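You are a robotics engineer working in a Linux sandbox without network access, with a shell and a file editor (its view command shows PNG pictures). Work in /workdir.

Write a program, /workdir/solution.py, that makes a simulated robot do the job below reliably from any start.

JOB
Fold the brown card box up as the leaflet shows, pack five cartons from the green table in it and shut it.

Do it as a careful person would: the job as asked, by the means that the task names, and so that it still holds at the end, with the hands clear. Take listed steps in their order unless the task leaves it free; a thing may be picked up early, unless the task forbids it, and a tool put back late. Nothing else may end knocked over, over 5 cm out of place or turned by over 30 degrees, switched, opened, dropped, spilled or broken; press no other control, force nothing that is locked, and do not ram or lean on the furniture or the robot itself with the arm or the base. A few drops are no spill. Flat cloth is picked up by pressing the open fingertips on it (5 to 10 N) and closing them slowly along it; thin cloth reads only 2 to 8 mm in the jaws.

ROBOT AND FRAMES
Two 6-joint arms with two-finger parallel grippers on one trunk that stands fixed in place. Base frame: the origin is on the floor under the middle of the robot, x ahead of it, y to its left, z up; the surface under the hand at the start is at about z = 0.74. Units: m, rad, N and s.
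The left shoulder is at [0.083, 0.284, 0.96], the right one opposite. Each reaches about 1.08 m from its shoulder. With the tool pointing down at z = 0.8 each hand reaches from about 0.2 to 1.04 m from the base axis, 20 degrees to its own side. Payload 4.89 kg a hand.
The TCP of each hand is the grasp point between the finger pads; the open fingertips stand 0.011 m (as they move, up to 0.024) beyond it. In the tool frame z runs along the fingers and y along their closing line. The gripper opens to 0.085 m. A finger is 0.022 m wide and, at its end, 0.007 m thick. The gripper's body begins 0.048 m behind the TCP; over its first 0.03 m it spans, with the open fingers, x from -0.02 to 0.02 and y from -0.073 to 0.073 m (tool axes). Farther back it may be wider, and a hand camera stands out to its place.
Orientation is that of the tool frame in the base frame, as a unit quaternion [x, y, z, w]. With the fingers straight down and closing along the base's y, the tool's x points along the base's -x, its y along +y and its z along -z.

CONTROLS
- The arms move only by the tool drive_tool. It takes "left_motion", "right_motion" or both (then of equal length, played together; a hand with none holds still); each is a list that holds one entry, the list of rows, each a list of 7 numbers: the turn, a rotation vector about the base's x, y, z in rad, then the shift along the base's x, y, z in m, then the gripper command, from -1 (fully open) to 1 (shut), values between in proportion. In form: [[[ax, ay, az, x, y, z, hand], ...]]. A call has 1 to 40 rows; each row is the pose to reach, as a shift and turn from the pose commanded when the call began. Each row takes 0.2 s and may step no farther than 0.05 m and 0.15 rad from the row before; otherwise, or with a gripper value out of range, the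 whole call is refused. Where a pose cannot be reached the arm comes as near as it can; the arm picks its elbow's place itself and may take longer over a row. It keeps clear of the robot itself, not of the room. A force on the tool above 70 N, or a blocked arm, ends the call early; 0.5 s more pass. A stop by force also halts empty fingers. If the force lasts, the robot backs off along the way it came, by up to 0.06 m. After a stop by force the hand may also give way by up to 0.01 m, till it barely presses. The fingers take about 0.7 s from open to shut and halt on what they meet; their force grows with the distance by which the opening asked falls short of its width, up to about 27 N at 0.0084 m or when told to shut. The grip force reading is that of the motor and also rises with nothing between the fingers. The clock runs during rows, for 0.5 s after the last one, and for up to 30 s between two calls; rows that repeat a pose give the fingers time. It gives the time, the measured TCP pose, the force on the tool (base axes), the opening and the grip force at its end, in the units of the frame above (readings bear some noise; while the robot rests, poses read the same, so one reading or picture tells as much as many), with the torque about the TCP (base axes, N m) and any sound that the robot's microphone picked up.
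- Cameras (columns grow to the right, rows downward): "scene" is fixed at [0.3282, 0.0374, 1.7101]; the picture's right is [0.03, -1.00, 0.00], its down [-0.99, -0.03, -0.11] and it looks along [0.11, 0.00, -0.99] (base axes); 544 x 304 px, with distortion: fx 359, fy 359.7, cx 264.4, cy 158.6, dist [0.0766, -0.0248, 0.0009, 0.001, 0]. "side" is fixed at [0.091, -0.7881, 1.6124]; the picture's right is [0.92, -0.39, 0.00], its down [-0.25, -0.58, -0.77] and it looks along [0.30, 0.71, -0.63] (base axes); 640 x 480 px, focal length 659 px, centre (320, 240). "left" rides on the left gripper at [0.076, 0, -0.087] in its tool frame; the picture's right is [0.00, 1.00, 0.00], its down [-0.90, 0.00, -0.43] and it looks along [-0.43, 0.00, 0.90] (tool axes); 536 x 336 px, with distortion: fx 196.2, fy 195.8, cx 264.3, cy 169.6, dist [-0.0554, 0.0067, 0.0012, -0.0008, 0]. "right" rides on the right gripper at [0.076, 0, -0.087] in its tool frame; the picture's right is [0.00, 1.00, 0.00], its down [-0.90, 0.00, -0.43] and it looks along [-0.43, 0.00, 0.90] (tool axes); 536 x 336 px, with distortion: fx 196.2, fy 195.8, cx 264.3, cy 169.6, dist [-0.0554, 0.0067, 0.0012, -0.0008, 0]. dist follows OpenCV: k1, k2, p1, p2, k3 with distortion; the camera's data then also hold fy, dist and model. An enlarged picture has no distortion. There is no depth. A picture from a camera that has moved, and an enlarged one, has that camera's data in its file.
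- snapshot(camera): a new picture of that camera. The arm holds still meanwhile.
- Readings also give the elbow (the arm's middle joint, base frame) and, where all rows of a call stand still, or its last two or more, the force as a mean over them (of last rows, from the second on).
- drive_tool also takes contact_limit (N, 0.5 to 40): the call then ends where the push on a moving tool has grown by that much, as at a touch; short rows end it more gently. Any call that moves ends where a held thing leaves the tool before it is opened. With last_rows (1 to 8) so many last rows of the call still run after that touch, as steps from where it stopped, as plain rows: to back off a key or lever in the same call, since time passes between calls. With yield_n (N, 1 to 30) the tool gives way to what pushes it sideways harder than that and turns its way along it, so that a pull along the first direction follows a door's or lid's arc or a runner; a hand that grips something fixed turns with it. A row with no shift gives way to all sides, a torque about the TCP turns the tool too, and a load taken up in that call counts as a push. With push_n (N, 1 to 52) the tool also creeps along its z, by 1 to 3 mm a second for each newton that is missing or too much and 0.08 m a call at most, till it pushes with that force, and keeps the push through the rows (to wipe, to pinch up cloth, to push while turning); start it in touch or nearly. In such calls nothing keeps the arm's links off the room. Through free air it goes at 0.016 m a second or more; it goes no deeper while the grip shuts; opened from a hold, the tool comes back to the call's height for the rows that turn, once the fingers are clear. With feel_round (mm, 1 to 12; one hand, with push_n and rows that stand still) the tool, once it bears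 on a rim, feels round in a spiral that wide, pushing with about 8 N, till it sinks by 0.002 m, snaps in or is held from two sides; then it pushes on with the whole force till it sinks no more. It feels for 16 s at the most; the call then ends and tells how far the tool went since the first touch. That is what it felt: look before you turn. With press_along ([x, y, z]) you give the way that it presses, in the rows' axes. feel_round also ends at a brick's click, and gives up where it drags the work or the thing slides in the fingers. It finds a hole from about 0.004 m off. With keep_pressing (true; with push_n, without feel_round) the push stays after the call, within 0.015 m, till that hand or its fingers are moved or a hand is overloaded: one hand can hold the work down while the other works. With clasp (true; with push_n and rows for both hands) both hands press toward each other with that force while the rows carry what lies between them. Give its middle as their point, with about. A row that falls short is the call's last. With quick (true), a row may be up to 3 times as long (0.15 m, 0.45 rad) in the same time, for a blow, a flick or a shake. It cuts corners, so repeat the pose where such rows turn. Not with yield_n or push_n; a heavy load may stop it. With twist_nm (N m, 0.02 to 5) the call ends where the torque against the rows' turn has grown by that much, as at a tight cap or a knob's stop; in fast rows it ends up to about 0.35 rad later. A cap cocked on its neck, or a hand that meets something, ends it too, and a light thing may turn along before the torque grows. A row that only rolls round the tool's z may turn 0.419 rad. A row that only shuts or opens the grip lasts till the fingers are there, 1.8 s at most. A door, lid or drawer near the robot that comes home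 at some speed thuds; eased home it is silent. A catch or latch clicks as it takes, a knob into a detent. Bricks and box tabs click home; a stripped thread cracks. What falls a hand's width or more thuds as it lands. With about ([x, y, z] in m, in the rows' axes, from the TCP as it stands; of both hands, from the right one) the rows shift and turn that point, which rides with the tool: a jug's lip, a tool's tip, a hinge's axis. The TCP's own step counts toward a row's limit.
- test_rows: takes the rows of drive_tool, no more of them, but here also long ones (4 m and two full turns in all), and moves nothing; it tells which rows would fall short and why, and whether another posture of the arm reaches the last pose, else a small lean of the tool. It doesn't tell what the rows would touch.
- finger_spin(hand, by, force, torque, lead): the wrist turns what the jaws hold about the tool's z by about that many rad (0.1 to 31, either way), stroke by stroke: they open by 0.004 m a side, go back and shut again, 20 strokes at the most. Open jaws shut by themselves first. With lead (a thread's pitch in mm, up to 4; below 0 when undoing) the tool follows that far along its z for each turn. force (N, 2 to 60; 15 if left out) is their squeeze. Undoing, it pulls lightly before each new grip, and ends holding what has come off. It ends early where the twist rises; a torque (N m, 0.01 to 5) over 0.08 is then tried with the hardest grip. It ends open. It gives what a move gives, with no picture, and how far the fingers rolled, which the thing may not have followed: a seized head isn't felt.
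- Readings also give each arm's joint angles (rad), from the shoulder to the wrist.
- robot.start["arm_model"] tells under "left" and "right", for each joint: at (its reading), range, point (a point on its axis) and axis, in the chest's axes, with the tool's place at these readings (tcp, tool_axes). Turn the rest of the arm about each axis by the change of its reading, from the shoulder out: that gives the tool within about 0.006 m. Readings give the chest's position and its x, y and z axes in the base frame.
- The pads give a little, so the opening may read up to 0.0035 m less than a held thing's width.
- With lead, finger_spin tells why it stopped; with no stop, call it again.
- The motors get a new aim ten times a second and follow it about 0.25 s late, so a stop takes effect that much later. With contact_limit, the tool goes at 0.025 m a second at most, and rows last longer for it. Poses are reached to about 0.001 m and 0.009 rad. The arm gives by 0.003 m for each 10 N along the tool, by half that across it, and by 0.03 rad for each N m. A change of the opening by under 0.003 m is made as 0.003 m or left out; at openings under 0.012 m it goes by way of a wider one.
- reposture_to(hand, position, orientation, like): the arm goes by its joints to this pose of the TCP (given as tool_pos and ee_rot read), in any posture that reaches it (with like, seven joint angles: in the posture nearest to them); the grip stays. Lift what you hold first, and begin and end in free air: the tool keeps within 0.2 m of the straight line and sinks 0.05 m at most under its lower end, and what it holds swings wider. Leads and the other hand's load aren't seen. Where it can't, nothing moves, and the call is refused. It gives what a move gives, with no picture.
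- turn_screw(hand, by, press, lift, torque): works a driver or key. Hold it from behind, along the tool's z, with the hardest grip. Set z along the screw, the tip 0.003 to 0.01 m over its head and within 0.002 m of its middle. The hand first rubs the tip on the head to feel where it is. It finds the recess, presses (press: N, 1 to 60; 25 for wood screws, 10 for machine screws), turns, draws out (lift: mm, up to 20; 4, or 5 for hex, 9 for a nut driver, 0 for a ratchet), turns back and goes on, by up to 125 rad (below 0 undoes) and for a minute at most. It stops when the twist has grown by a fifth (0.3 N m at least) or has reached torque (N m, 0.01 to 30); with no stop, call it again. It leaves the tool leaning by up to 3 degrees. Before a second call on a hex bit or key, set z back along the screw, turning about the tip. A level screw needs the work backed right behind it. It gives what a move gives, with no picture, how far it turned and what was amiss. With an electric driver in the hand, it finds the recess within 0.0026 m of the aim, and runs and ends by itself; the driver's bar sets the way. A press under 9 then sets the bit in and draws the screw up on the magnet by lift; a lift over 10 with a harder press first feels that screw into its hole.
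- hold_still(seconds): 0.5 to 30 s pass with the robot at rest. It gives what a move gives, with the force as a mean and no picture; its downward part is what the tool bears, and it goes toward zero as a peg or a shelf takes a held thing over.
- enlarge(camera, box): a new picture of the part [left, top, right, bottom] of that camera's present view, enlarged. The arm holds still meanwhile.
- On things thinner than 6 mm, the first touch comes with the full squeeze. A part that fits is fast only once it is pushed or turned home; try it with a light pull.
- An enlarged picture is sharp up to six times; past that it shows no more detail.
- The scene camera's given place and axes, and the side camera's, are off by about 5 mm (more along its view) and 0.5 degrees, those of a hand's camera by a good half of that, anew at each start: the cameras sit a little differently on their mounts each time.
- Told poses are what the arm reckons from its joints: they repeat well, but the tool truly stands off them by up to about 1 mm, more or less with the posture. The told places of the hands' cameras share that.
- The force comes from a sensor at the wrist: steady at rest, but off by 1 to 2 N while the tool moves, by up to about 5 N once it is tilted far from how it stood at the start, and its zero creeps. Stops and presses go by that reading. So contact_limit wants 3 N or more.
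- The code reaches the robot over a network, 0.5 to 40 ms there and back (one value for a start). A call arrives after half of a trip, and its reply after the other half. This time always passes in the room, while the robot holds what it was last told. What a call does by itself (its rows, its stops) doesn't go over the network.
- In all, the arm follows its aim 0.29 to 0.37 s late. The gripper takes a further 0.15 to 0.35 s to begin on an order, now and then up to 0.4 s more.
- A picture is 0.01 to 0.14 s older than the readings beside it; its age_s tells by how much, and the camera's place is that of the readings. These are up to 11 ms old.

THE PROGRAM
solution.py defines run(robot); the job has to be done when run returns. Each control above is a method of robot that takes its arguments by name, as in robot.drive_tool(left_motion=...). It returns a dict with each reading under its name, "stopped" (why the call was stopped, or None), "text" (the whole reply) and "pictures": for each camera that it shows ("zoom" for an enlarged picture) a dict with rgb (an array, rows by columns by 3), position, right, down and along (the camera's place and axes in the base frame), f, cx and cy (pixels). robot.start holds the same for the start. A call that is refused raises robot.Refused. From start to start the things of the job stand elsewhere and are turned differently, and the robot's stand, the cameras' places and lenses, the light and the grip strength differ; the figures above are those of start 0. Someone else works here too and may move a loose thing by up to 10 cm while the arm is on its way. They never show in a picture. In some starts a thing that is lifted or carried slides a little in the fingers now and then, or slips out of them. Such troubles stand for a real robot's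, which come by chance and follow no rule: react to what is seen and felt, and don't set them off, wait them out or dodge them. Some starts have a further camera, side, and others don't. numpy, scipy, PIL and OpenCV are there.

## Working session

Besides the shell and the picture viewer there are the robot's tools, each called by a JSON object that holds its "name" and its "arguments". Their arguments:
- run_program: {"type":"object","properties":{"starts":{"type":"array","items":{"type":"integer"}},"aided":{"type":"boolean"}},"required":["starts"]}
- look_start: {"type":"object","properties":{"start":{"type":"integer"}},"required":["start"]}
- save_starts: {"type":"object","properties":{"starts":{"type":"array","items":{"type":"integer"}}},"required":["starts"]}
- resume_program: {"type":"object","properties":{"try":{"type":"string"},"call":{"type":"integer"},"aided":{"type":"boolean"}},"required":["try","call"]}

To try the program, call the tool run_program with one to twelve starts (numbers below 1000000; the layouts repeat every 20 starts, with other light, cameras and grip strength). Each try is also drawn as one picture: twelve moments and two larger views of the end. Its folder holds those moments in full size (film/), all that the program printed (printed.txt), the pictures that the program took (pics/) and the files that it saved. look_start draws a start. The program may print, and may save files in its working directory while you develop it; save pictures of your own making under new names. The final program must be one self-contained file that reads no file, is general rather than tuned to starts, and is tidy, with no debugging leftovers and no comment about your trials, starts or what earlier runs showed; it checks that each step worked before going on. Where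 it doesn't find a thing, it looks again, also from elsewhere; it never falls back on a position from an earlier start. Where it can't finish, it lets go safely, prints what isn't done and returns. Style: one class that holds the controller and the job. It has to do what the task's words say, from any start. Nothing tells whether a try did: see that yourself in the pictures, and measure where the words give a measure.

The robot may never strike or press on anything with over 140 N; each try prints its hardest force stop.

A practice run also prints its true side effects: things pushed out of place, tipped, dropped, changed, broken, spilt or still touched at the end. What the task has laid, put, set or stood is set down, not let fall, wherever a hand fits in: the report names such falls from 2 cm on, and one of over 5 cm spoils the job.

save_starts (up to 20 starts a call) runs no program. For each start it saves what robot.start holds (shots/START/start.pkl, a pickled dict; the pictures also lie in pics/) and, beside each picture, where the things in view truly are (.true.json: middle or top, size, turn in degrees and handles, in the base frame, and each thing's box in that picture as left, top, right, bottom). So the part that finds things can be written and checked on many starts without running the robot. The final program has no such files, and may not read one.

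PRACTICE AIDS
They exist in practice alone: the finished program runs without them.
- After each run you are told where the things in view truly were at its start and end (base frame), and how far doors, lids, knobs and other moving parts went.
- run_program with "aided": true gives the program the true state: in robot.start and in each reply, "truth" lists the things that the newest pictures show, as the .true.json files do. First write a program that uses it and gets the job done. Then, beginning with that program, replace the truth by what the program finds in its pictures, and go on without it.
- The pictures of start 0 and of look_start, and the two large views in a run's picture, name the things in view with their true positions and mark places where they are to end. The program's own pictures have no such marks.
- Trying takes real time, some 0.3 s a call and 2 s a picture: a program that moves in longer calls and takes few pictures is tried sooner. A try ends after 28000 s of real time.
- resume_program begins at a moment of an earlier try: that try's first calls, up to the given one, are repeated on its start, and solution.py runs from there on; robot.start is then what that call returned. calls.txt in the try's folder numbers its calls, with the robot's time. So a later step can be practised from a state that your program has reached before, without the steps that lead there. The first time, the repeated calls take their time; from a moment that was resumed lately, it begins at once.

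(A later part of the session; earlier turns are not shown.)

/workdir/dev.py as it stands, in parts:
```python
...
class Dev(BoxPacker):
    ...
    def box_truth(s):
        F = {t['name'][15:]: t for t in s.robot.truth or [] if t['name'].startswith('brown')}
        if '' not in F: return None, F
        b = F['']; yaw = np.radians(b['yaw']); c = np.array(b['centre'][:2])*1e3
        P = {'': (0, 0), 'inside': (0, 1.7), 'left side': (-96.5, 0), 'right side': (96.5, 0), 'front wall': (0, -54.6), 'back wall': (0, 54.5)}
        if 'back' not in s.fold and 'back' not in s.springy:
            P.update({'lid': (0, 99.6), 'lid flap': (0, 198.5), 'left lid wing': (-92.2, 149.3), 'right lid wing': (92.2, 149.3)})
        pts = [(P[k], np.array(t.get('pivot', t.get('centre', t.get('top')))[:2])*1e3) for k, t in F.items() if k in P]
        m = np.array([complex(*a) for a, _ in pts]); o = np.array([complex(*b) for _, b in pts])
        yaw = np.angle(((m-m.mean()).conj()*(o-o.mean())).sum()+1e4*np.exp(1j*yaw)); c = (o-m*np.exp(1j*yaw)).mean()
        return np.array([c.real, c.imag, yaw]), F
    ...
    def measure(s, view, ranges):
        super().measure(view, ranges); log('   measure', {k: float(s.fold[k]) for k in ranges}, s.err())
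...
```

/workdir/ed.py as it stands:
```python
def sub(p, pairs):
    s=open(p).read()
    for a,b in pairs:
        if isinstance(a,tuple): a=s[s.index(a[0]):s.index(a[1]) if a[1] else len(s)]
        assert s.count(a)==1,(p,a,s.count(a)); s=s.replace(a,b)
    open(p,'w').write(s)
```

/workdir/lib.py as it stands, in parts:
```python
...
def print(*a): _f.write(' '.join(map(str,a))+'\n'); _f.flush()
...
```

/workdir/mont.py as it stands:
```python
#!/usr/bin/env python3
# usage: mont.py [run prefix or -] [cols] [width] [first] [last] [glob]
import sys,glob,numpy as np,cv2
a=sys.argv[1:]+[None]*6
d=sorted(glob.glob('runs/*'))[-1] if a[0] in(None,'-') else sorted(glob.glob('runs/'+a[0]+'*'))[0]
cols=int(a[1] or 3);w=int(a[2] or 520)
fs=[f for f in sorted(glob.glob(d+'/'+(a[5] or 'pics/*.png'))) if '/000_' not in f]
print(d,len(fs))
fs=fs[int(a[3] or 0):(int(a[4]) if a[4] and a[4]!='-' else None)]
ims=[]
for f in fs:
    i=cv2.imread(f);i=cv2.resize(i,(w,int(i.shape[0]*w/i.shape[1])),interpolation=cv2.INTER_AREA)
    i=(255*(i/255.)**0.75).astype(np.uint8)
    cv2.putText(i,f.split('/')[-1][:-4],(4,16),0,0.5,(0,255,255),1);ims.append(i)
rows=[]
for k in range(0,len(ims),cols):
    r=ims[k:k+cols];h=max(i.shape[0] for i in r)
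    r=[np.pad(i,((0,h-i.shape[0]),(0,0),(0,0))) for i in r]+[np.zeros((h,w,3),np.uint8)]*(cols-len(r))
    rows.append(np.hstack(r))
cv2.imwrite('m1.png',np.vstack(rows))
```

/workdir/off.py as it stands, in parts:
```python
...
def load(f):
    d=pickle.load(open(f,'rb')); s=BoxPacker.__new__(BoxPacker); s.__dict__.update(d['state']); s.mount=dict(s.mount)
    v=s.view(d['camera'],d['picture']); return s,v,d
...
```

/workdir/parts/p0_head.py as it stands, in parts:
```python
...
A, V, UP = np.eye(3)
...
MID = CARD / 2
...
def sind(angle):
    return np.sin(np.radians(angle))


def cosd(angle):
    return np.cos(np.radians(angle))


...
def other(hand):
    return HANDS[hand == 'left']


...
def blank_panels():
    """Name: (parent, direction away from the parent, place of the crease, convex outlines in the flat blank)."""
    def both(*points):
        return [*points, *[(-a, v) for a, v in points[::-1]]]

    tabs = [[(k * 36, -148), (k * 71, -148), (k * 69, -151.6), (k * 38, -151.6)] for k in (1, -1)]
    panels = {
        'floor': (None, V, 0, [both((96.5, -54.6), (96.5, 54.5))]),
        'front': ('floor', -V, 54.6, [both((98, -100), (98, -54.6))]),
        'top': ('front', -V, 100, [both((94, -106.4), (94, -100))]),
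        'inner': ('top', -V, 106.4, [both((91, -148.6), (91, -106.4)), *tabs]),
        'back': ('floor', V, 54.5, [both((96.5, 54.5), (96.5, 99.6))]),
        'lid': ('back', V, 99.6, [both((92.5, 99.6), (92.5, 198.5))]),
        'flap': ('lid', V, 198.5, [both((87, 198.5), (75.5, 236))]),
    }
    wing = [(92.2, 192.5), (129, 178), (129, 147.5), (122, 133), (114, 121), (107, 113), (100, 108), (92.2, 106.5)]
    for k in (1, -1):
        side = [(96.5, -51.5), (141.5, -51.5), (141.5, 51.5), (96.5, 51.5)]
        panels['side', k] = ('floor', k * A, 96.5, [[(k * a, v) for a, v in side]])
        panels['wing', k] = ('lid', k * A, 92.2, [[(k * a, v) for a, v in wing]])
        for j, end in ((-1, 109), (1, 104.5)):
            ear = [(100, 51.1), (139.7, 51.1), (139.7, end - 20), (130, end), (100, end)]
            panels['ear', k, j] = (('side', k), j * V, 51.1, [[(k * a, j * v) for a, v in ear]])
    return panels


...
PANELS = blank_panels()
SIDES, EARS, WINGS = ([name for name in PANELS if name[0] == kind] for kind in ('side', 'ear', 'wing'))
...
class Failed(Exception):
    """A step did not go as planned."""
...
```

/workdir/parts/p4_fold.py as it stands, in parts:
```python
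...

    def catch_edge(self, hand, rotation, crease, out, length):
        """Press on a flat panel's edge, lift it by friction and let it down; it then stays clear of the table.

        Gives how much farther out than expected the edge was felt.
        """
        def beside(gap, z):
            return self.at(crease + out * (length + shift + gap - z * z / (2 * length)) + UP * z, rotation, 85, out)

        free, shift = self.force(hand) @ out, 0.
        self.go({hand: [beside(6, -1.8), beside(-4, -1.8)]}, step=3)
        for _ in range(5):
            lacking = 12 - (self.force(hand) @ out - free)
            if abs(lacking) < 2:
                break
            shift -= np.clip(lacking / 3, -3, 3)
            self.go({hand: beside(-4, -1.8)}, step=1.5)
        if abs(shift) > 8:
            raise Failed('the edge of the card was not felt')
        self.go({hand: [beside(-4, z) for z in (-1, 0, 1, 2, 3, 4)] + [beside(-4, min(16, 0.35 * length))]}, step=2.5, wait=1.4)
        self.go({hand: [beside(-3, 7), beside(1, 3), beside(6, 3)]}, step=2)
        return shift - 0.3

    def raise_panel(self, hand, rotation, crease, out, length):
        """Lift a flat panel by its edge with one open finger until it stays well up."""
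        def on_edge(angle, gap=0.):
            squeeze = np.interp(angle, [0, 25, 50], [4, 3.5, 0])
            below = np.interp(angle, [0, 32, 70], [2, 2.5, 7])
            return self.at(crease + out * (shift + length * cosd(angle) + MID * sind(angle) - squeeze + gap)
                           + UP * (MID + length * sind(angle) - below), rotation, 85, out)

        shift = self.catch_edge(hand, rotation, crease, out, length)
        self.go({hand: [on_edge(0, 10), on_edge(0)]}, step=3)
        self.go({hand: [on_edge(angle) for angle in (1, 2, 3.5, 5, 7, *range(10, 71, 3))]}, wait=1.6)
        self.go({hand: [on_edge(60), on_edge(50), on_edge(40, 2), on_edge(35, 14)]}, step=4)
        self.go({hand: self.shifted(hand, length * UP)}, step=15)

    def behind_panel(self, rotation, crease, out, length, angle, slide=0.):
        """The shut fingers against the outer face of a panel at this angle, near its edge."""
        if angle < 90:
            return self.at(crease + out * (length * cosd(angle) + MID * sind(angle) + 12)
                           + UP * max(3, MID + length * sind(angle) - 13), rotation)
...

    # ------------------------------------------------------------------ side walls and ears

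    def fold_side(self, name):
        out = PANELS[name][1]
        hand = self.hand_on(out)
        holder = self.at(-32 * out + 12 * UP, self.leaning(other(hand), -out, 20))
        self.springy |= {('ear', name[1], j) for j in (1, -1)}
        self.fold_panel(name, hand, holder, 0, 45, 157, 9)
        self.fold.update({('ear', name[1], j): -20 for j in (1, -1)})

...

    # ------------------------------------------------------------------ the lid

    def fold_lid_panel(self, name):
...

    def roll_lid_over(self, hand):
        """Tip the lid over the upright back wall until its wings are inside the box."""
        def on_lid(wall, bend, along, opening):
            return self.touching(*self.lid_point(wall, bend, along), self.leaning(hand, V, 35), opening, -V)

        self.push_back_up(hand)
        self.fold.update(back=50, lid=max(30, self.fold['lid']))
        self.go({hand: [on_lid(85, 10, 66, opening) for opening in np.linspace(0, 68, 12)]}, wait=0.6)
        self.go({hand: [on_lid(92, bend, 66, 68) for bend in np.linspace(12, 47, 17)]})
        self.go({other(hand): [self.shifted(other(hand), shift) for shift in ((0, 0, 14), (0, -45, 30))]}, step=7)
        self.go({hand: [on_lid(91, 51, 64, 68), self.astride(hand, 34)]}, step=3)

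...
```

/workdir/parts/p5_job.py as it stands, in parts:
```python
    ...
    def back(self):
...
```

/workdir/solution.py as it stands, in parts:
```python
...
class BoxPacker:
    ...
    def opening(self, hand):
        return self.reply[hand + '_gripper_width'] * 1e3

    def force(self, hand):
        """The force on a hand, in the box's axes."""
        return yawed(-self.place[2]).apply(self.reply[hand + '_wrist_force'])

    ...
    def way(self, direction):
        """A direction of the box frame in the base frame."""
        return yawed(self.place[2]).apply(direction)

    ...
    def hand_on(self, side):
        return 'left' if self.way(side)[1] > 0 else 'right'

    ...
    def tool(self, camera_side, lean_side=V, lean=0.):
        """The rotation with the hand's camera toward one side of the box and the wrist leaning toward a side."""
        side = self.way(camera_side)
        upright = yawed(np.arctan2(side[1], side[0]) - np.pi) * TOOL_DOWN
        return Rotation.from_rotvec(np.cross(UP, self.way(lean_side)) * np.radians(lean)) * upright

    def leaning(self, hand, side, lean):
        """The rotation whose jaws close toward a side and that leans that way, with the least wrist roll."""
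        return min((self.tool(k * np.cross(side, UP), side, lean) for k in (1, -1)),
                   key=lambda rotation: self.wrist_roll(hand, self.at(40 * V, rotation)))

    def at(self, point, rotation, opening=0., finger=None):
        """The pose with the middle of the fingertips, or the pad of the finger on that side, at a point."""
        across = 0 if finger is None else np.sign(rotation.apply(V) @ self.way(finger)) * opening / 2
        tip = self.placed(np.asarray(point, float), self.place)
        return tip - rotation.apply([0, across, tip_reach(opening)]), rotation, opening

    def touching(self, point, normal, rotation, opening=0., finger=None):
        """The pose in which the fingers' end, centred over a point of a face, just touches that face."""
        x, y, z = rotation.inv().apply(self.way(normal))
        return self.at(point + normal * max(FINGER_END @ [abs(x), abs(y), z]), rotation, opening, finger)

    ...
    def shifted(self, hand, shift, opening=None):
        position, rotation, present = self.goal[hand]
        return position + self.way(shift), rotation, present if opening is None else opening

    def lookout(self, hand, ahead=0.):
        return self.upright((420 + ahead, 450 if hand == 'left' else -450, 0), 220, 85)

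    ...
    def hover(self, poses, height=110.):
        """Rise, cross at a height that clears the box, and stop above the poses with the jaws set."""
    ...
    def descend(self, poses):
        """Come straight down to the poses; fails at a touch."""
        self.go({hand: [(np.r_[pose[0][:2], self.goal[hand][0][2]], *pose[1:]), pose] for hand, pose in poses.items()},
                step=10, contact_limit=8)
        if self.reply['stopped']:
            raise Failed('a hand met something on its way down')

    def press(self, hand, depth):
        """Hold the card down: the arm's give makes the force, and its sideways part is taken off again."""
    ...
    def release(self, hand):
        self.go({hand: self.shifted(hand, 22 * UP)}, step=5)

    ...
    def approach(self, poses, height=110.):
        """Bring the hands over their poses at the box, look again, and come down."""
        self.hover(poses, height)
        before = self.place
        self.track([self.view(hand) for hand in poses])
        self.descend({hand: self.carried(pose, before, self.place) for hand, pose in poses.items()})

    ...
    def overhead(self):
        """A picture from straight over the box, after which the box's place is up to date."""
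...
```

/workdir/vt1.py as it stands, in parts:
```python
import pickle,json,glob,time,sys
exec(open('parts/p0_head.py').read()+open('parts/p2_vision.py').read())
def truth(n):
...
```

View /workdir/m1.png

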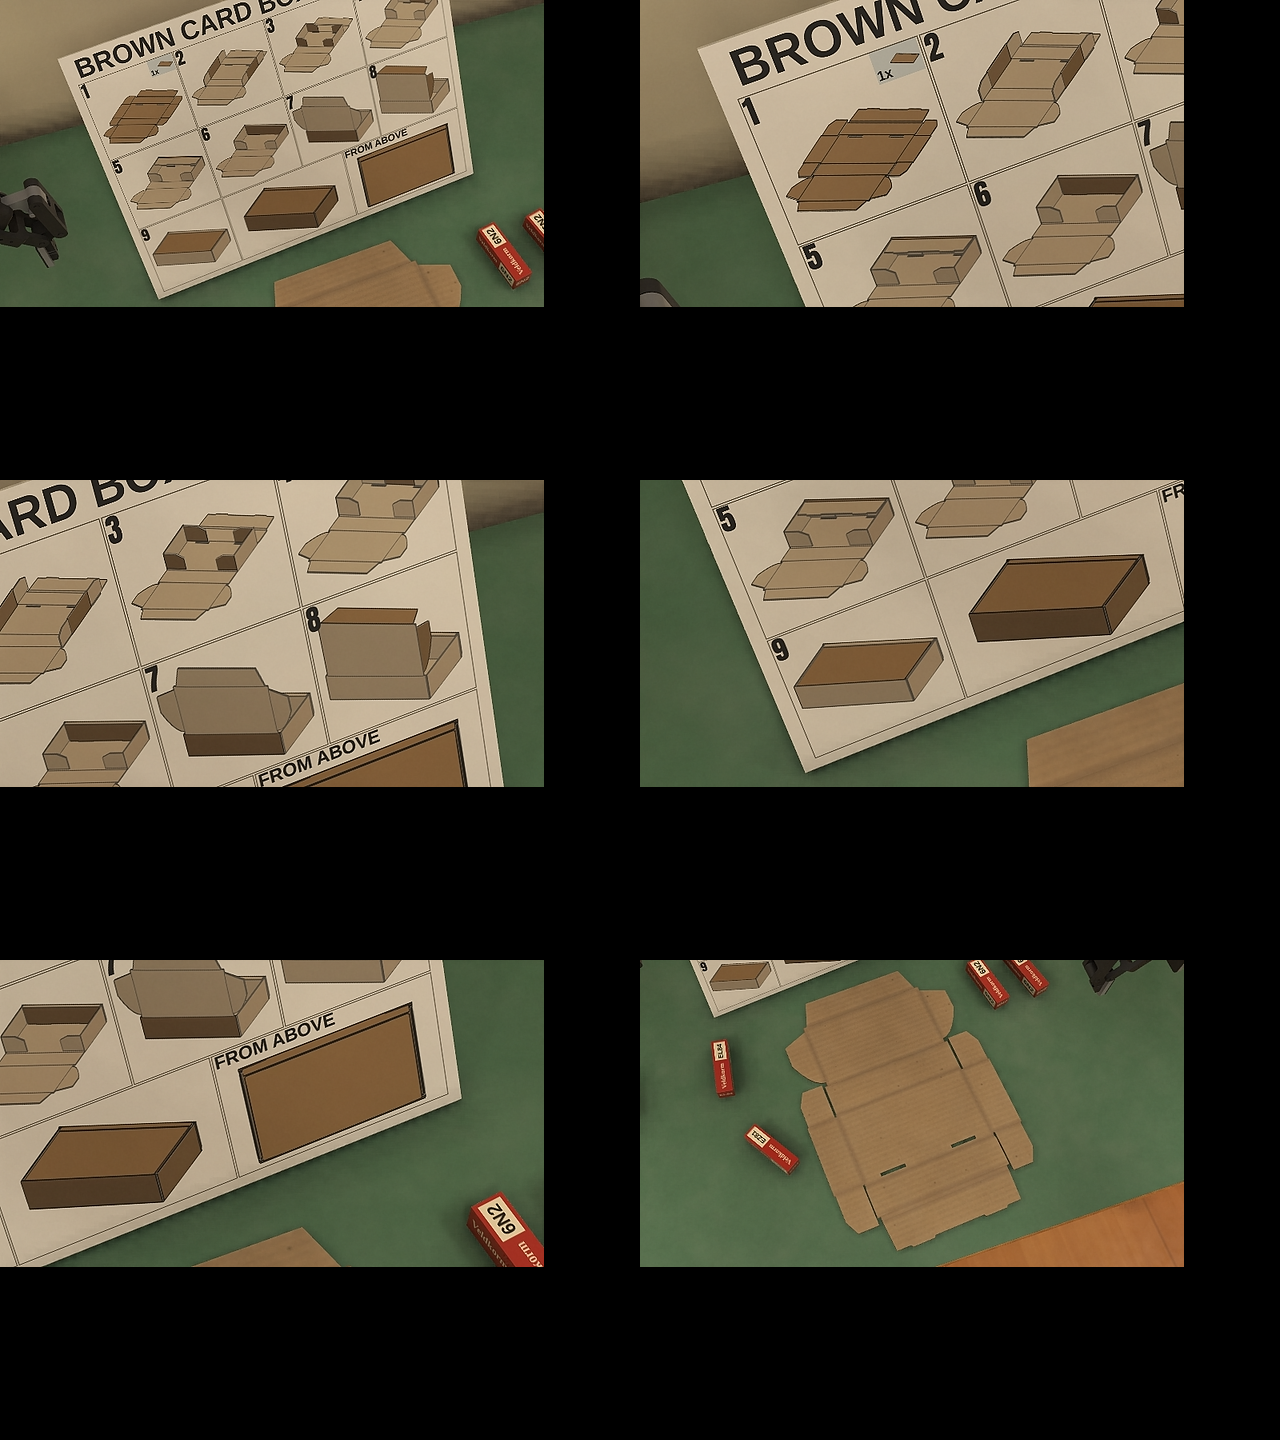

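```bash
cd /workdir && cp -r parts parts_v1
cat ed.py mk3.py; cat x1.py; sed -n 268,274p parts/p4_fold.py; ls runs/042_start66 | head -8;  ls runs/042_start66/*state* runs/042_start56/*state*; for s in 66 55 56 63; do ls runs/042_start$s/pics | grep -c side; done; grep -n -A75 '== lid_panels' runs/042_start66/log.txt | cut -c1-170 | sed -n '1,22p;44,62p'
```

```text
def sub(p, pairs):
    s=open(p).read()
    for a,b in pairs:
        if isinstance(a,tuple): a=s[s.index(a[0]):s.index(a[1]) if a[1] else len(s)]
        assert s.count(a)==1,(p,a,s.count(a)); s=s.replace(a,b)
    open(p,'w').write(s)
#!/usr/bin/env python3
# mk3.py <run prefix> <call> <experiment file>: dev build that resumes with the saved state; the file defines go(s)
import sys, glob, base64, subprocess
run, call, exp = sys.argv[1:4]
f = glob.glob(f'runs/{run}*/state_*_{call}.pkl')[0]
src = ''.join(open(p).read() for p in sorted(glob.glob('parts/p*.py'))) + open('dev.py').read()
src += f"\nimport base64\nSTATE = pickle.loads(base64.b64decode('{base64.b64encode(open(f,'rb').read()).decode()}'))\n" + open(exp).read()
src += f"\ndef run(robot):\n    s = Dev(robot); s.__dict__.update(STATE); s.aim = dict(s.goal); s.robot.n = {call}; go(s)\n"
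open('solution.py', 'w').write(src); subprocess.check_call(['python3', '-m', 'py_compile', 'solution.py'])
def go(s):
    s.film = ('shut_lid',)
    s.attempt(s.shut, 2)
        self.fold.update(back=50, lid=max(30, self.fold['lid']))
        self.go({hand: [on_lid(85, 10, 66, opening) for opening in np.linspace(0, 68, 12)]}, wait=0.6)
        self.go({hand: [on_lid(92, bend, 66, 68) for bend in np.linspace(12, 47, 17)]})
        self.go({other(hand): [self.shifted(other(hand), shift) for shift in ((0, 0, 14), (0, -45, 30))]}, step=7)
        self.go({hand: [on_lid(91, 51, 64, 68), self.astride(hand, 34)]}, step=3)

    def astride(self, hand, ajar):
calls.txt
film
film.png
log.txt
pics
printed.txt
solution.py
state_arrange_23.pkl
runs/042_start56/state_arrange_105.pkl
runs/042_start56/state_arrange_23.pkl
runs/042_start56/state_back_252.pkl
runs/042_start56/state_calibrate_0.pkl
runs/042_start56/state_ears_117.pkl
runs/042_start56/state_front_150.pkl
runs/042_start56/state_lid_panels_189.pkl
runs/042_start56/state_pack_284.pkl
runs/042_start56/state_shut_346.pkl
runs/042_start56/state_sides_63.pkl
runs/042_start66/state_arrange_23.pkl
runs/042_start66/state_arrange_87.pkl
runs/042_start66/state_back_231.pkl
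runs/042_start66/state_calibrate_0.pkl
runs/042_start66/state_ears_99.pkl
runs/042_start66/state_front_132.pkl
runs/042_start66/state_lid_panels_170.pkl
runs/042_start66/state_pack_263.pkl
runs/042_start66/state_shut_325.pkl
runs/042_start66/state_sides_45.pkl
2
2
2
2
101:== lid_panels at call 170
102-   fit v34 ['l', 'r'] share 0.98 moved 0.3 err [-0.3 -0.5] -0.16 tilt 0 lbe=89 ls=90 rbe=88 wt=87 (0.2s)
103-#175 t=476 press:281 |l [-35 112 7] e[0.0 -0.1 16.3] F[10 -2 37] w0.0
104-#176 t=476 press:285 |l [-35 112 7] e[-2.4 1.0 16.3] F[5 0 36] w0.0
105-#177 t=479 catch_edge:654 |l F[4 0 36] |r [86 162 2] e[2.9 -0.6 1.0] F[9 -2 4] w85.6
106-#178 t=479 catch_edge:660 |l F[4 0 35] |r [85 162 2] e[3.8 -0.6 0.9] F[11 -2 5] w85.6
107-#179 t=484 catch_edge:663 |l F[4 1 35] |r [83 163 15] e[3.2 -0.1 -1.1] F[9 0 -1] w85.6
108-#180 t=486 catch_edge:664 |l F[4 1 35] |r [92 162 7] F[-0 -1 -0] w85.1
109-#181 t=488 raise_panel:676 |l F[3 1 35] |r [84 162 2] e[3.0 -0.7 -0.1] F[8 -2 1] w85.1
110-#182 t=496 raise_panel:677 |l F[3 3 35] |r [63 162 32] F[3 -1 -0] w85.1
111-#183 t=498 raise_panel:678 |l F[3 3 35] |r [91 163 23] F[-1 -1 0] w85.1
112-#184 t=500 raise_panel:679 |l F[3 3 36] |r [91 162 59] F[-0 -0 -1] w85.1
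113-#185 t=502 fold_panel:703 |l F[3 3 35] |r [143 162 44] F[-1 -1 -0] w0.0
114-#186 t=504 fold_panel:704 |l F[3 3 35] |r [143 162 4] F[0 -0 -0] w0.0
115-#187 t=511 fold_panel:706 |l F[3 3 35] |r [69 162 10] F[1 -1 2] w0.0
116-#189 t=522 fold_panel:711 |l F[2 3 34] |r [111 162 45] F[-0 -0 0] w0.0
117-   fit v36 ['l', 'r'] share 0.97 moved 2.0 err [-0.5 -0.4] -0.35 tilt 0 lbe=89 rbe=88 rlw=97 rs=90 wt=87 (0.2s)
118-#195 t=535 press:281 |l [35 112 7] e[-0.4 0.3 16.0] F[10 -2 41] w0.0
119-#196 t=536 press:285 |l [35 112 7] e[-2.9 1.1 16.0] F[3 3 38] w0.0
120-#197 t=538 catch_edge:654 |l F[3 3 39] |r [-86 162 3] e[-3.3 -0.6 1.5] F[-11 -1 -1] w85.6
121-#198 t=542 catch_edge:663 |l F[3 2 39] |r [-83 162 17] e[-2.3 -0.6 1.1] F[-8 0 -1] w85.6
122-#199 t=545 catch_edge:664 |l F[3 3 39] |r [-93 162 6] F[-0 -0 -1] w85.1
144-#227 t=634 fold_panel:711 |l F[2 -2 41] |r [-1 218 45] F[0 -1 -1] w0.0
145-   fit v39 ['l'] share 0.95 moved 2.1 err [-0.0 0.1] -0.32 tilt 0 fw=89 iw=92 lbe=89 lfe=90 llw=96 ls=90 rbe=88 wt=87 (0.1s)
146-   measure {('wing', 1): 98.0, ('wing', -1): 98.0, 'flap': 68.0} err [-0.0 0.1] -0.32 tilt 0 fw=89 iw=92 lbe=89 lfe=90 llw=96 ls=90 rbe=88 wt=87
147-== back at call 231
148-   fit v41 ['l', 'r'] share 0.94 moved 0.3 err [-0.1 0.3] -0.42 tilt 0 fw=89 iw=92 lfe=90 ls=90 flap=66 rfe=90 rs=90 wt=87 (0.2s)
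149-#236 t=655 press:281 |l [-1 -44 54] e[-0.5 -0.5 12.6] F[8 2 36] w0.0
150-#237 t=656 press:285 |l [-1 -44 54] e[-2.3 -0.6 12.7] F[2 2 34] w0.0
151-#238 t=657 raise_back:867 |l F[3 2 35] |r [-0 207 23] F[0 -0 -0] w34.1
152-#239 t=659 raise_back:868 |l F[2 1 35] |r [-0 205 20] F[0 -1 -0] w3.3
153-#240 t=663 raise_back:869 |l F[2 1 34] |r [1 120 143] F[1 2 0] w3.3
154-#242 t=671 raise_back:872 |l F[2 1 33] |r [-0 167 106] F[-2 -0 -0] w3.3
155-#243 t=673 raise_back:873 |l F[2 1 34] |r [0 167 108] F[-0 0 -0] w40.0
156-#244 t=675 raise_back:874 |l F[2 1 34] |r [0 165 162] F[-0 -0 -1] w40.0
157-   fit v42 ['l'] share 0.91 moved 1.6 err [-0.0 0.6] -0.12 tilt 0 bw=23 iw=92 lbe=89 lfe=90 llw=96 ls=90 flap=60 wt=87 (0.1s)
158-   measure {'back': 22.0} err [-0.0 0.6] -0.12 tilt 0 bw=23 iw=92 lbe=89 lfe=90 llw=96 ls=90 flap=60 wt=87
159-   fit v44 ['l', 'r'] share 0.91 moved 0.8 err [0.2 -0.3] -0.03 tilt 0 fw=89 iw=92 lfe=90 llw=96 flap=60 rfe=90 rlw=97 wt=87 (0.2s)
160-#253 t=695 press:281 |l [-0 -44 54] e[-0.3 -0.4 12.4] F[8 1 35] w0.0
161-#254 t=696 press:285 |l [-0 -44 54] e[-2.2 0.0 12.4] F[5 2 34] w0.0
162-#255 t=701 push_back_up:891 |l F[2 0 34] |r [1 59 112] F[-0 2 1] w0.0
```

```bash
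cd /workdir && cat > /tmp/e.py <<'E'
from ed import sub
sub('parts/p0_head.py', [
("""        'floor': (None, V, 0, [""", """        'floor': (None, -V, -54.5, ["""),
("""        'back': ('floor', V, 54.5,""", """        'back': (None, V, 54.5,"""),
('''    """Name: (parent, direction away from the parent, place of the crease, convex outlines in the flat blank)."""''',
 '''    """Name: (parent, direction away from the parent, place of the crease, convex outlines in the flat blank).

    The floor and the back wall have no parent: their angles count from the table.
    """'''),
])
sub('parts/p4_fold.py', [
(("    def catch_edge(", "    # ------------------------------------------------------------------ side walls"), '''    def catch_edge(self, hand, rotation, crease, out, length):
        """Press on a flat panel's edge, lift it by friction and let it down; it then stays clear of the table.

        Gives how much farther out than expected the edge was felt.
        """
        def beside(gap, z):
            point = crease + out * (length + shift + gap - z * z / (2 * length)) + UP * z
            return self.at(point, rotation, self.goal[hand][2], out)

        free, shift = self.force(hand) @ out, 0.
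        self.go({hand: [beside(6, -1.8), beside(-4, -1.8)]}, step=3)
        for _ in range(5):
            lacking = 12 - (self.force(hand) @ out - free)
            if abs(lacking) < 2:
                break
            shift -= np.clip(lacking / 3, -3, 3)
            self.go({hand: beside(-4, -1.8)}, step=1.5)
        if abs(shift) > 8:
            raise Failed('the edge of the card was not felt')
        self.go({hand: [beside(-4, z) for z in (-1, 0, 1, 2, 3, 4, min(16, 0.35 * length))]}, step=2.5, wait=1.4)
        self.go({hand: [beside(-3, 7), beside(1, 3), beside(6, 3)]}, step=2)
        return shift - 0.3

    def raise_panel(self, hand, rotation, crease, out, length, top=70, rest=35):
        """Lift a flat panel by its edge with one open finger to the top angle, and let it back to where it stays."""
        def on_edge(angle, gap=0.):
            squeeze = np.interp(angle, [0, 25, 50], [4, 3.5, 0])
            below = np.interp(angle, [0, 32, 70], [2, 2.5, 7])
            return self.at(crease + out * (shift + length * cosd(angle) + MID * sind(angle) - squeeze + gap)
                           + UP * (MID + length * sind(angle) - below), rotation, self.goal[hand][2], out)

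        shift = self.catch_edge(hand, rotation, crease, out, length)
        self.go({hand: [on_edge(0, 10), on_edge(0)]}, step=3)
        start = np.degrees(np.array([0.7, 1.4, 2.5, 3.5, 5]) / length)
        self.go({hand: [on_edge(angle) for angle in (*start, *np.arange(start[-1] + 2, top + 1, 3))]}, step=5, wait=1.6)
        self.go({hand: [on_edge(angle) for angle in range(top - 5, rest + 10, -5)]
                 + [on_edge(rest + 5, 2), on_edge(rest, 14)]}, step=2 + length / 25)

    def behind_panel(self, rotation, crease, out, length, angle, slide=0.):
        """The shut fingers against the outer face of a panel at this angle, near its edge."""
        if angle < 90:
            lean = -rotation.apply(UP) @ self.way(out)
            return self.at(crease + out * (length * cosd(angle) + MID * sind(angle) + 12.8 - 13 * lean)
                           + UP * max(3, MID + length * sind(angle) - 12 - 13 * lean), rotation)
        normal = out * sind(angle) - UP * cosd(angle)
        point = crease + MID * (UP + normal) + (length - 13 + slide) * (out * cosd(angle) + UP * sind(angle))
        position = self.touching(point, normal, rotation)[0]
        return np.r_[position[:2], max(position[2], self.table + 27)], rotation, 0.

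    def fold_panel(self, name, hand, holder, spot, length, opening, angle, seconds):
        """Raise a panel and hold it bent well past the angle at which it is to stay, for the card springs back.

        The hand works at a spot along the crease, leaning so far that the inner of its open fingers clears the card.
        """
        _, out, distance, _ = PANELS[name]
        crease, rotation = out * distance + spot, self.leaning(hand, out, 360 / opening)
        outside = self.at(crease + (length + 15) * out + 4 * UP, rotation)
        flat = self.fold.get(name, 0) < 22
        start = self.at(crease + (length + 7) * out + 8 * UP, rotation, opening, out) if flat else outside
        self.approach({other(hand): holder, hand: start})
        self.press(other(hand), 23)
        self.springy.add(name)
        if flat:
            self.raise_panel(hand, rotation, crease, out, length)
            self.go({hand: self.shifted(hand, length * UP)}, step=15)
            self.go({hand: self.at(crease + (length + 15) * out + (length + 8) * UP, rotation)}, step=15, wait=0.8)
            self.go({hand: outside}, step=12)
        angles = np.r_[np.arange(15, angle - 21, 6), np.linspace(angle - 21, angle, 8)]
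        self.go({hand: [self.behind_panel(rotation, crease, out, length, bend) for bend in angles]})
        self.rest(seconds)
        self.fold[name] = 0.58 * angle
        back = [self.behind_panel(rotation, crease, out, length, bend, min(12, (angle - bend) / 4))
                for bend in np.linspace(angle, 100, 7)]
        self.go({hand: back + [self.at(crease + 20 * out + (length + 8) * UP, rotation)]}, step=8)
        self.release(other(hand))

'''),
("self.fold_panel(name, hand, holder, 0, 45, 157, 9)", "self.fold_panel(name, hand, holder, 0 * V, 45, 85, 157, 9)"),
(("    # ------------------------------------------------------------------ the lid\n", "    def roll_lid_over("), '''    # ------------------------------------------------------------------ the back wall, the wings and the flap

    @staticmethod
    def lid_point(wall, bend, along, flap=0., down=0.):
        """A point on the outer face of the lid, or so far down the flap, and that face's normal."""
        def toward(angle):
            return V * cosd(angle) + UP * sind(angle)

        normal = toward(wall + bend + flap - 90)
        return (54.5 * V + MID * (UP + normal) + 45.1 * toward(wall) + along * toward(wall + bend)
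                + down * toward(wall + bend + flap)), normal

    def under_lid(self, wall):
        """The side of the shut fingers under the edge of the flat flap or, once the lid is steep, low behind the lid."""
        rotation = self.tool(V, V, 40)
        if wall >= 40:
            return self.touching(*self.lid_point(wall, 9.5, np.interp(wall, [42, 66], [114, 66])), rotation)
        shaft, across = V * sind(40) + UP * cosd(40), V * cosd(40) - UP * sind(40)
        return self.at(self.lid_point(wall, 9.5, 136.4)[0] - 22 * shaft + 11 * across, rotation)

    def fold_back(self):
        """Lift the lid by the flap's edge, then push the back wall upright by it; it springs back about half way."""
        hand, rotation = self.hand_on(V), self.leaning(self.hand_on(V), V, 4)
        flat = self.fold.get('back', 0) < 10
        position, under, _ = self.under_lid(4)
        outside = (position + self.way(40 * V), under, 0.)
        self.approach({other(hand): self.at((0, 22, 16), self.tool(-V, -V, 30)),
                       hand: self.at((0, 243, 8), rotation, 85, V) if flat else outside})
        self.press(other(hand), 22)
        self.springy |= {'back', 'lid', 'flap', *WINGS}
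        if flat:
            self.raise_panel(hand, rotation, 54.5 * V, V, 181.5, 52, 15)
            self.fold['back'] = 17
            self.hover({hand: outside})
            self.descend({hand: outside})
        self.go({hand: [self.under_lid(wall) for wall in range(4, 89, 3)]}, step=12)
        self.rest(4)
        self.fold['back'] = 45
        self.go({hand: [self.under_lid(wall) for wall in range(84, 30, -4)]}, step=15)
        self.go({hand: self.shifted(hand, 30 * V)}, step=15)
        self.release(other(hand))

    def on_side_wall(self, k, tilt):
        """The point at which to take a side wall, with the floor tilted about the back crease."""
        return np.array([96.5 * k, 54.5 - 54.5 * cosd(tilt) + 23 * sind(tilt), MID + 54.5 * sind(tilt) + 23 * cosd(tilt)])

    def tip_box(self, tilt):
        """Take a side wall and roll the box on its back crease, so that either the lid or the floor lies flat."""
        def grip(angle, opening):
            return self.at(self.on_side_wall(k, angle), self.tool(-V, V, angle - 28), opening)

        hand, k, start = self.hand_on(-V), np.sign(self.way(A)[0]), self.fold.get('floor', 0)
        self.hover({other(hand): self.lookout(other(hand))})
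        self.approach({hand: grip(start, 24)})
        self.go({hand: grip(start, 0)}, wait=1)
        if not 1.5 < self.opening(hand) < 6:
            raise Failed('the fingers missed the side wall')
        self.go({hand: [grip(angle, 0) for angle in np.linspace(start, tilt, 18)]})
        self.fold.update(floor=tilt, back=self.fold['back'] + start - tilt)
        self.go({hand: grip(tilt, 20)}, wait=0.8)
        self.go({hand: self.shifted(hand, 45 * UP)}, step=15)

    def fold_lid_panel(self, name):
        hand = self.hand_on(V)
        k = 1 if name == 'flap' else name[1]
        holder = self.at((-27 * k, 122, 14), self.leaning(other(hand), -V, 17))
        if name == 'flap':
            self.fold_panel(name, hand, holder, 20 * A, 37.5, 36, 116, 5)
        else:
            self.fold_panel(name, hand, holder, 163 * V, 36.8, 60, 165, 8)

    # ------------------------------------------------------------------ the lid

    def behind_lid(self, hand, wall):
        """The shut fingers behind the lid, with the back wall at an angle."""
        rotation = self.leaning(hand, V, 35)
        if wall >= 70:
            return self.touching(*self.lid_point(wall, 9.5, np.interp(wall, [72, 85], [74, 66])), rotation)
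        shaft, across = V * sind(35) + UP * cosd(35), V * cosd(35) - UP * sind(35)
        return self.at(self.lid_point(wall, 5 + wall / 20, 98.9)[0] - 22 * shaft + 12.8 * across, rotation)

    def push_back_up(self, hand):
        """Push the back wall upright by the lid, with the other hand holding the front wall down."""
        rest = int(self.fold['back']) - 6
        position, rotation, _ = self.behind_lid(hand, rest)
        self.approach({other(hand): self.at((0, -44, 59), self.tool(-V, -V, 35)),
                       hand: (position + self.way(20 * V), rotation, 0.)})
        self.press(other(hand), 18)
        self.go({hand: [self.behind_lid(hand, wall) for wall in (*range(rest, 69, 4), *np.linspace(72, 85, 6))]})

'''),
])
E
python3 /tmp/e.py 2>&1 || PYTHONPATH=. python3 /tmp/e.py
cat > x3.py <<'E'
def go(s):
    s.film = ('raise_panel', 'tip_box', 'fold_back')
    s.fold_back()
    s.measure(s.overhead(), {'back': (0, 66), 'lid': (0, 20)})
    s.tip_box(s.fold['back'])
    s.springy = set(PANELS) - {'back', 'lid', 'flap', *WINGS}
    s.measure(s.overhead(), {'floor': (0, 66)})
    s.film = ('raise_panel', 'tip_box', 'fold_panel')
    for name in [*WINGS, 'flap']:
        s.fold_lid_panel(name)
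    s.springy = {'flap', *WINGS}
    s.measure(s.overhead(), dict.fromkeys([*WINGS, 'flap'], (0, 120)))
    s.tip_box(0)
    s.springy = {'back', 'lid', 'flap', *WINGS}
    s.measure(s.overhead(), {'back': (0, 66)})
E
sed -i "s/if 'back' not in s.fold and 'back' not in s.springy:/if s.fold.get('floor', 0) > 5: P = {'back wall': (0, 54.5)}\n        if s.fold.get('floor', 0) > 5 or 'back' not in s.fold and 'back' not in s.springy:/" dev.py
sed -i "s/yaw = np.angle(((m-m.mean())/if not pts: return None, F\n        yaw = np.angle(((m-m.mean())/" dev.py
./mk3.py 042_start66 170 x3.py && grep -c . solution.py; python3 - <<'E'
import json,glob
t=json.load(open(glob.glob('shots/14/pics/*scene.true.json')[0]))
print(str(t)[:900])
E
```

```text
1183
{'time_s': 0.0, 'things': [{'name': 'brown card box', 'centre': [0.545, -0.071, 0.741], 'size': [0.193, 0.109, 0.003], 'yaw': -86.0, 'tilt': 0, 'foot_top_z': [0.74, 0.743], 'box': [232, 151, 300, 189]}, {'name': 'carton', 'centre': [0.485, 0.217, 0.751], 'size': [0.08, 0.023, 0.023], 'yaw': -31.0, 'tilt': 0, 'foot_top_z': [0.74, 0.763], 'box': [149, 169, 175, 197]}, {'name': 'brown card box inside', 'top': [0.546, -0.071, 0.743], 'size': [0.166, 0.072], 'yaw': -86.0}, {'name': 'carton', 'centre': [0.656, 0.24, 0.751], 'size': [0.08, 0.023, 0.023], 'yaw': -30.0, 'tilt': 0, 'foot_top_z': [0.74, 0.763], 'box': [154, 112, 175, 138]}, {'name': 'carton', 'centre': [0.602, -0.372, 0.751], 'size': [0.08, 0.023, 0.023], 'yaw': -33.0, 'tilt': 0, 'foot_top_z': [0.74, 0.763], 'box': [360, 142, 384, 170]}, {'name': 'carton', 'centre': [0.624, -0.258, 0.751], 'size': [0.08, 0.023, 0.023], 'yaw': 27.0,
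```

{"name": "resume_program", "arguments": {"try": "042_start66", "call": 170, "aided": true}}

```text
start 66: the program crashed; ended at 628 s after 75 calls; force stops 1, the hardest at 108 N; side effects: none; picture: runs/043_start66/film.png
truly, at the start (base frame, m): brown card box middle [0.402, 0.107, 0.741], turned 132.0 degrees; carton middle [0.451, -0.236, 0.751], turned -34.0 degrees; brown card box inside top [0.401, 0.106, 0.743], turned 132.0 degrees; carton middle [0.305, 0.331, 0.751], turned 21.0 degrees; carton middle [0.44, -0.106, 0.751], turned 1.0 degrees; carton middle [0.522, 0.389, 0.751], turned -18.0 degrees; carton middle [0.552, 0.314, 0.751], turned 19.0 degrees; brown card box left side middle [0.482, 0.018, 0.741], turned to 0.0 degrees (shut 90.0, open 0.0); brown card box left back ear middle [0.425, -0.033, 0.741], turned to 0.0 degrees (shut 90.0, open 0.0); brown card box left front ear middle [0.541, 0.072, 0.741], turned to -0.0 degrees (shut 90.0, open 0.0); brown card box left lid wing middle [0.361, -0.075, 0.741], turned to 0.0 degrees (shut 90.0, open 0.0); brown card box back wall middle [0.345, 0.056, 0.741], turned to -0.0 degrees (shut 90.0, open 0.0); box leaflet middle [0.779, 0.191, 0.873], turned -83.0 degrees; brown card box right front ear middle [0.382, 0.249, 0.741], turned to -0.0 degrees (shut 90.0, open 0.0); brown card box inner wall middle [0.498, 0.193, 0.741], turned to -0.0 degrees (shut 90.0, open 0.0); brown card box front wall middle [0.46, 0.159, 0.741], turned to -0.0 degrees (shut 90.0, open 0.0)
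truly, at the end (base frame, m): brown card box middle [0.449, 0.025, 0.779], turned 180.0 degrees; carton middle [0.453, -0.3, 0.751], turned 0.0 degrees; brown card box inside top [0.449, 0.022, 0.779], turned 180.0 degrees; carton middle [0.557, -0.292, 0.751], turned 0.0 degrees; carton middle [0.552, 0.314, 0.751], turned 19.0 degrees; carton middle [0.522, 0.389, 0.751], turned -18.0 degrees; carton middle [0.305, 0.331, 0.751], turned 21.0 degrees; brown card box wall top middle [0.449, 0.031, 0.848], turned to 86.8 degrees (shut 90.0, open 0.0); brown card box inner wall middle [0.449, 0.043, 0.829], turned to 92.3 degrees (shut 90.0, open 0.0); brown card box front wall middle [0.449, 0.049, 0.834], turned to 89.4 degrees (shut 90.0, open 0.0); brown card box lid middle [0.449, -0.109, 0.743], turned to 1.5 degrees (shut 90.0, open 0.0); brown card box left side middle [0.546, 0.009, 0.796], turned to 90.1 degrees (shut 90.0, open 0.0); brown card box left back ear middle [0.52, -0.028, 0.76], turned to 88.4 degrees (shut 90.0, open 0.0); brown card box lid flap middle [0.449, -0.177, 0.745], turned to 1.4 degrees (shut 90.0, open 0.0); brown card box back wall middle [0.449, -0.037, 0.741], turned to 43.8 degrees (shut 90.0, open 0.0); brown card box right lid wing middle [0.359, -0.111, 0.759], turned to 96.3 degrees (shut 90.0, open 0.0)
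truly, parts that move: brown card box left side turns from 90 (shut) to 0 (open) degrees: 0 at the start, 0 to 149.9 on the way, 90.1 at the end; brown card box left back ear turns from 90 (shut) to 0 (open) degrees: 0 at the start, -41.8 to 151.1 on the way, 88.4 at the end; brown card box left front ear turns from 90 (shut) to 0 (open) degrees: -0 at the start, -41.9 to 134.4 on the way, 89.6 at the end; brown card box left lid wing turns from 90 (shut) to 0 (open) degrees: 0 at the start, 0 to 0.2 on the way, 0.2 at the end; brown card box back wall turns from 90 (shut) to 0 (open) degrees: -0 at the start, -0 to 88.1 on the way, 43.8 at the end; brown card box right front ear turns from 90 (shut) to 0 (open) degrees: -0 at the start, -35.3 to 134.7 on the way, 89.6 at the end; brown card box inner wall turns from 90 (shut) to 0 (open) degrees: -0 at the start, -0 to 108 on the way, 92.3 at the end; brown card box front wall turns from 90 (shut) to 0 (open) degrees: -0 at the start, -0 to 90.7 on the way, 89.4 at the end
Traceback (most recent call last):
  File "solution.py", line 1361, in run
    s = Dev(robot); s.__dict__.update(STATE); s.aim = dict(s.goal); s.robot.n = 170; go(s)
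                                                                                     ~~^^^
  File "solution.py", line 1353, in go
    s.fold_lid_panel(name)
    ~~~~~~~~~~~~~~~~^^^^^^
  File "solution.py", line 913, in fold_lid_panel
    self.fold_panel(name, hand, holder, 163 * V, 36.8, 60, 165, 8)
    ~~~~~~~~~~~~~~~^^^^^^^^^^^^^^^^^^^^^^^^^^^^^^^^^^^^^^^^^^^^^^^
  File "solution.py", line 707, in fold_panel
    self.approach({other(hand): holder, hand: start})
    ~~~~~~~~~~~~~^^^^^^^^^^^^^^^^^^^^^^^^^^^^^^^^^^^^
  File "solution.py", line 568, in approach
    self.hover(poses, height)
    ~~~~~~~~~~^^^^^^^^^^^^^^^
  File "solution.py", line 272, in hover
    self.go({hand: [raised(self.goal[hand]), raised(pose)] for hand, pose in poses.items()}, wait=0.4 + 0.4 * jaws_move)
    ~~~~~~~^^^^^^^^^^^^^^^^^^^^^^^^^^^^^^^^^^^^^^^^^^^^^^^^^^^^^^^^^^^^^^^^^^^^^^^^^^^^^^^^^^^^^^^^^^^^^^^^^^^^^^^^^^^^^
  File "solution.py", line 254, in go
    raise Failed(stop or 'a pose is out of reach')
<run_path>.Failed: stopped in row 8 (left hand): the force on the tool passed its limit at 108 N (the readings are from after the stop) (hand on the other arm); the commanded pose is now the measured one
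```

```bash
cd /workdir && ./lg 043 | grep -v peek | cut -c1-200 | head -70; ./lg 043 | grep peek | sed -n '3p;4p;6p;7p;9p' ; ./mont.py - 4 320 0 20 'pics/*zoom.png'
```

```text
   fit v2 ['l', 'r'] share 0.98 moved 0.6 err [-0.7 -0.3] -0.19 tilt 0 fw=89 iw=92 lbe=89 lfe=90 rbe=88 rfe=90 wt=87 (0.2s)
#175 t=475 press:284 |l [-0 22 8] e[-0.1 -0.2 13.6] F[9 0 36] w0.0
#176 t=476 press:288 |l [-0 22 8] e[-2.4 0.1 13.6] F[5 1 34] w0.0
#177 t=478 catch_edge:658 |l F[5 0 34] |r [-0 192 3] e[-0.1 2.7 1.2] F[1 11 2] w85.6
#178 t=483 catch_edge:667 |l F[5 -0 34] |r [-0 191 19] e[-0.3 2.2 -0.1] F[-1 9 0] w85.6
#179 t=486 catch_edge:668 |l F[3 -1 34] |r [-1 199 6] F[0 -1 -1] w85.1
#180 t=487 raise_panel:680 |l F[2 -1 34] |r [-1 192 3] e[-0.6 2.4 0.1] F[-1 11 0] w85.6
#183 t=496 raise_panel:682 |l F[3 -1 34] |r [-0 125 142] F[-0 0 -2] w85.1
#185 t=498 raise_panel:682 |l F[3 -1 34] |r [-0 126 142] F[0 1 -1] w85.1
#187 t=502 raise_panel:683 |l F[2 -1 34] |r [-0 197 49] F[-0 -1 -0] w85.1
#191 t=519 fold_back:879 |l F[3 -1 34] |r [-0 54 113] F[-0 2 -1] w0.0
#194 t=527 fold_back:882 |l F[3 -1 34] |r [-0 190 91] F[0 0 -1] w0.0
#196 t=528 fold_back:883 |l F[2 -1 33] |r [0 220 91] F[0 -0 -1] w0.0
   fit v3 ['l'] share 0.92 moved 1.9 err [-0.1 0.3] -0.19 tilt 0 bw=44 iw=92 lbe=89 lfe=90 ls=90 lid=4 wt=87 (0.1s)
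   measure {'back': 47.0, 'lid': 1.0} err [-0.1 0.3] -0.19 tilt 0 bw=44 iw=92 lbe=89 lfe=90 ls=90 lid=4 wt=87
   fit v4 ['l'] share 0.93 moved 0.9 err [-0.9 -0.1] -0.02 tilt 0 bw=44 fw=89 iw=92 lbe=89 lfe=90 ls=90 lid=4 wt=87 (0.1s)
#206 t=553 tip_box:898 |l [-97 0 24] F[1 1 1] w2.9
#208 t=557 tip_box:901 |l [-96 34 57] F[-1 -4 1] w2.9
#210 t=560 tip_box:903 |l [-96 34 57] F[-1 -3 -0] w20.0
#212 t=561 tip_box:904 |l [-96 34 103] F[-1 -3 -0] w20.0
   fit v5 ['l'] share 0.95 moved 2.3 err [0.6 2.3] -0.54 tilt 45 bw=45 fw=89 iw=92 lbe=88 lfe=90 ls=90 rfe=90 rs=90 wt=87 (0.1s)
   measure {'floor': 42.0} err [0.6 2.3] -0.54 tilt 45 bw=45 fw=89 iw=92 lbe=88 lfe=90 ls=90 rfe=90 rs=90 wt=87
   fit v7 ['l', 'r'] share 0.97 moved 2.7 err [-0.1 -0.2] -0.06 tilt 45 bw=45 fw=89 iw=92 lbe=88 lfe=90 ls=90 lid=3 wt=87 (0.1s)
#221 t=579 press:284 |l [-27 122 3] e[-0.1 -0.5 11.5] F[8 -4 27] w0.0
#222 t=580 press:288 |l [-27 122 3] e[-2.1 0.6 11.5] F[3 -0 26] w0.0
#223 t=582 catch_edge:658 |l F[2 -0 26] |r [97 162 3] e[2.1 -1.1 1.5] F[7 -1 5] w62.5
#224 t=582 catch_edge:664 |l F[2 0 26] |r [97 162 3] e[3.0 -1.0 1.3] F[10 -2 4] w62.7
#225 t=587 catch_edge:667 |l F[2 0 26] |r [95 163 16] e[3.0 -0.5 -0.4] F[8 -3 -0] w62.0
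#226 t=589 catch_edge:668 |l F[2 -0 26] |r [103 162 6] F[-0 -0 -1] w60.1
#227 t=591 raise_panel:680 |l F[1 0 26] |r [97 163 3] e[3.1 -0.6 -0.2] F[10 -2 2] w62.5
#229 t=599 raise_panel:682 |l F[1 0 26] |r [75 162 33] F[4 -1 1] w61.2
#231 t=601 raise_panel:683 |l F[2 0 26] |r [103 162 23] F[-0 -1 0] w60.1
#233 t=603 fold_panel:712 |l F[1 -0 26] |r [103 163 60] F[-0 -1 -1] w60.1
#235 t=605 fold_panel:713 |l F[2 -0 26] |r [144 163 45] F[-0 -1 -0] w0.0
#237 t=606 fold_panel:714 |l F[2 0 26] |r [145 165 4] F[-0 -0 0] w0.0
#239 t=613 fold_panel:716 |l F[2 0 26] |r [70 163 11] F[1 -1 2] w0.0
#242 t=624 fold_panel:721 |l F[1 -0 26] |r [112 163 45] F[-0 -0 0] w0.0
#245 t=628 hover:272<approach |l [-10 114 139] e[-39.2 -8.3 5.9] F[1 1 2] w9.2 |r [-1 162 137] e[109.9 -0.1 -0.1] F[1 -0 -1] w60.1 STOP stopped in row 8 (left hand): the force on the tool passed its l
!! FAILED stopped in row 8 (left hand): the force on the tool passed its limit at 108 N (the readings are from after the stop) (hand on the other arm); the commanded pose is now the measured one
  File "<frozen runpy>", line 203, in _run_module_as_main
  File "<frozen runpy>", line 88, in _run_code
  File "solution.py", line 1361, in run
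    s = Dev(robot); s.__dict__.update(STATE); s.aim = dict(s.goal); s.robot.n = 170; go(s)
                                                                                     ~~^^^
  File "solution.py", line 1353, in go
    s.fold_lid_panel(name)
    ~~~~~~~~~~~~~~~~^^^^^^
  File "solution.py", line 913, in fold_lid_panel
    self.fold_panel(name, hand, holder, 163 * V, 36.8, 60, 165, 8)
      peek err [-0.2 0.2] -0.29 tilt 0 bw=41 fw=89 iw=92 lbe=89 lfe=90 lid=13 flap=3 rbe=88 wt=87
      peek err [-0.2 0.2] -0.29 tilt 0 bw=17 fw=89 iw=92 lbe=89 lfe=90 rbe=88 wt=87
      peek err [0.1 -0.3] -0.48 tilt 0 bw=45 fw=89 iw=92 lbe=89 lfe=90 rbe=88 rfe=90 wt=87
      peek err [0.1 -0.3] -0.48 tilt 0 bw=45 fw=89 iw=92 lbe=89 lfe=90 rbe=88 rfe=90 wt=87
      peek err [0.1 -17.5] -0.12 tilt 47 bw=47 fw=89 iw=92 lbe=88 lfe=90 ls=90 lid=3 wt=87
runs/043_start66 19
```

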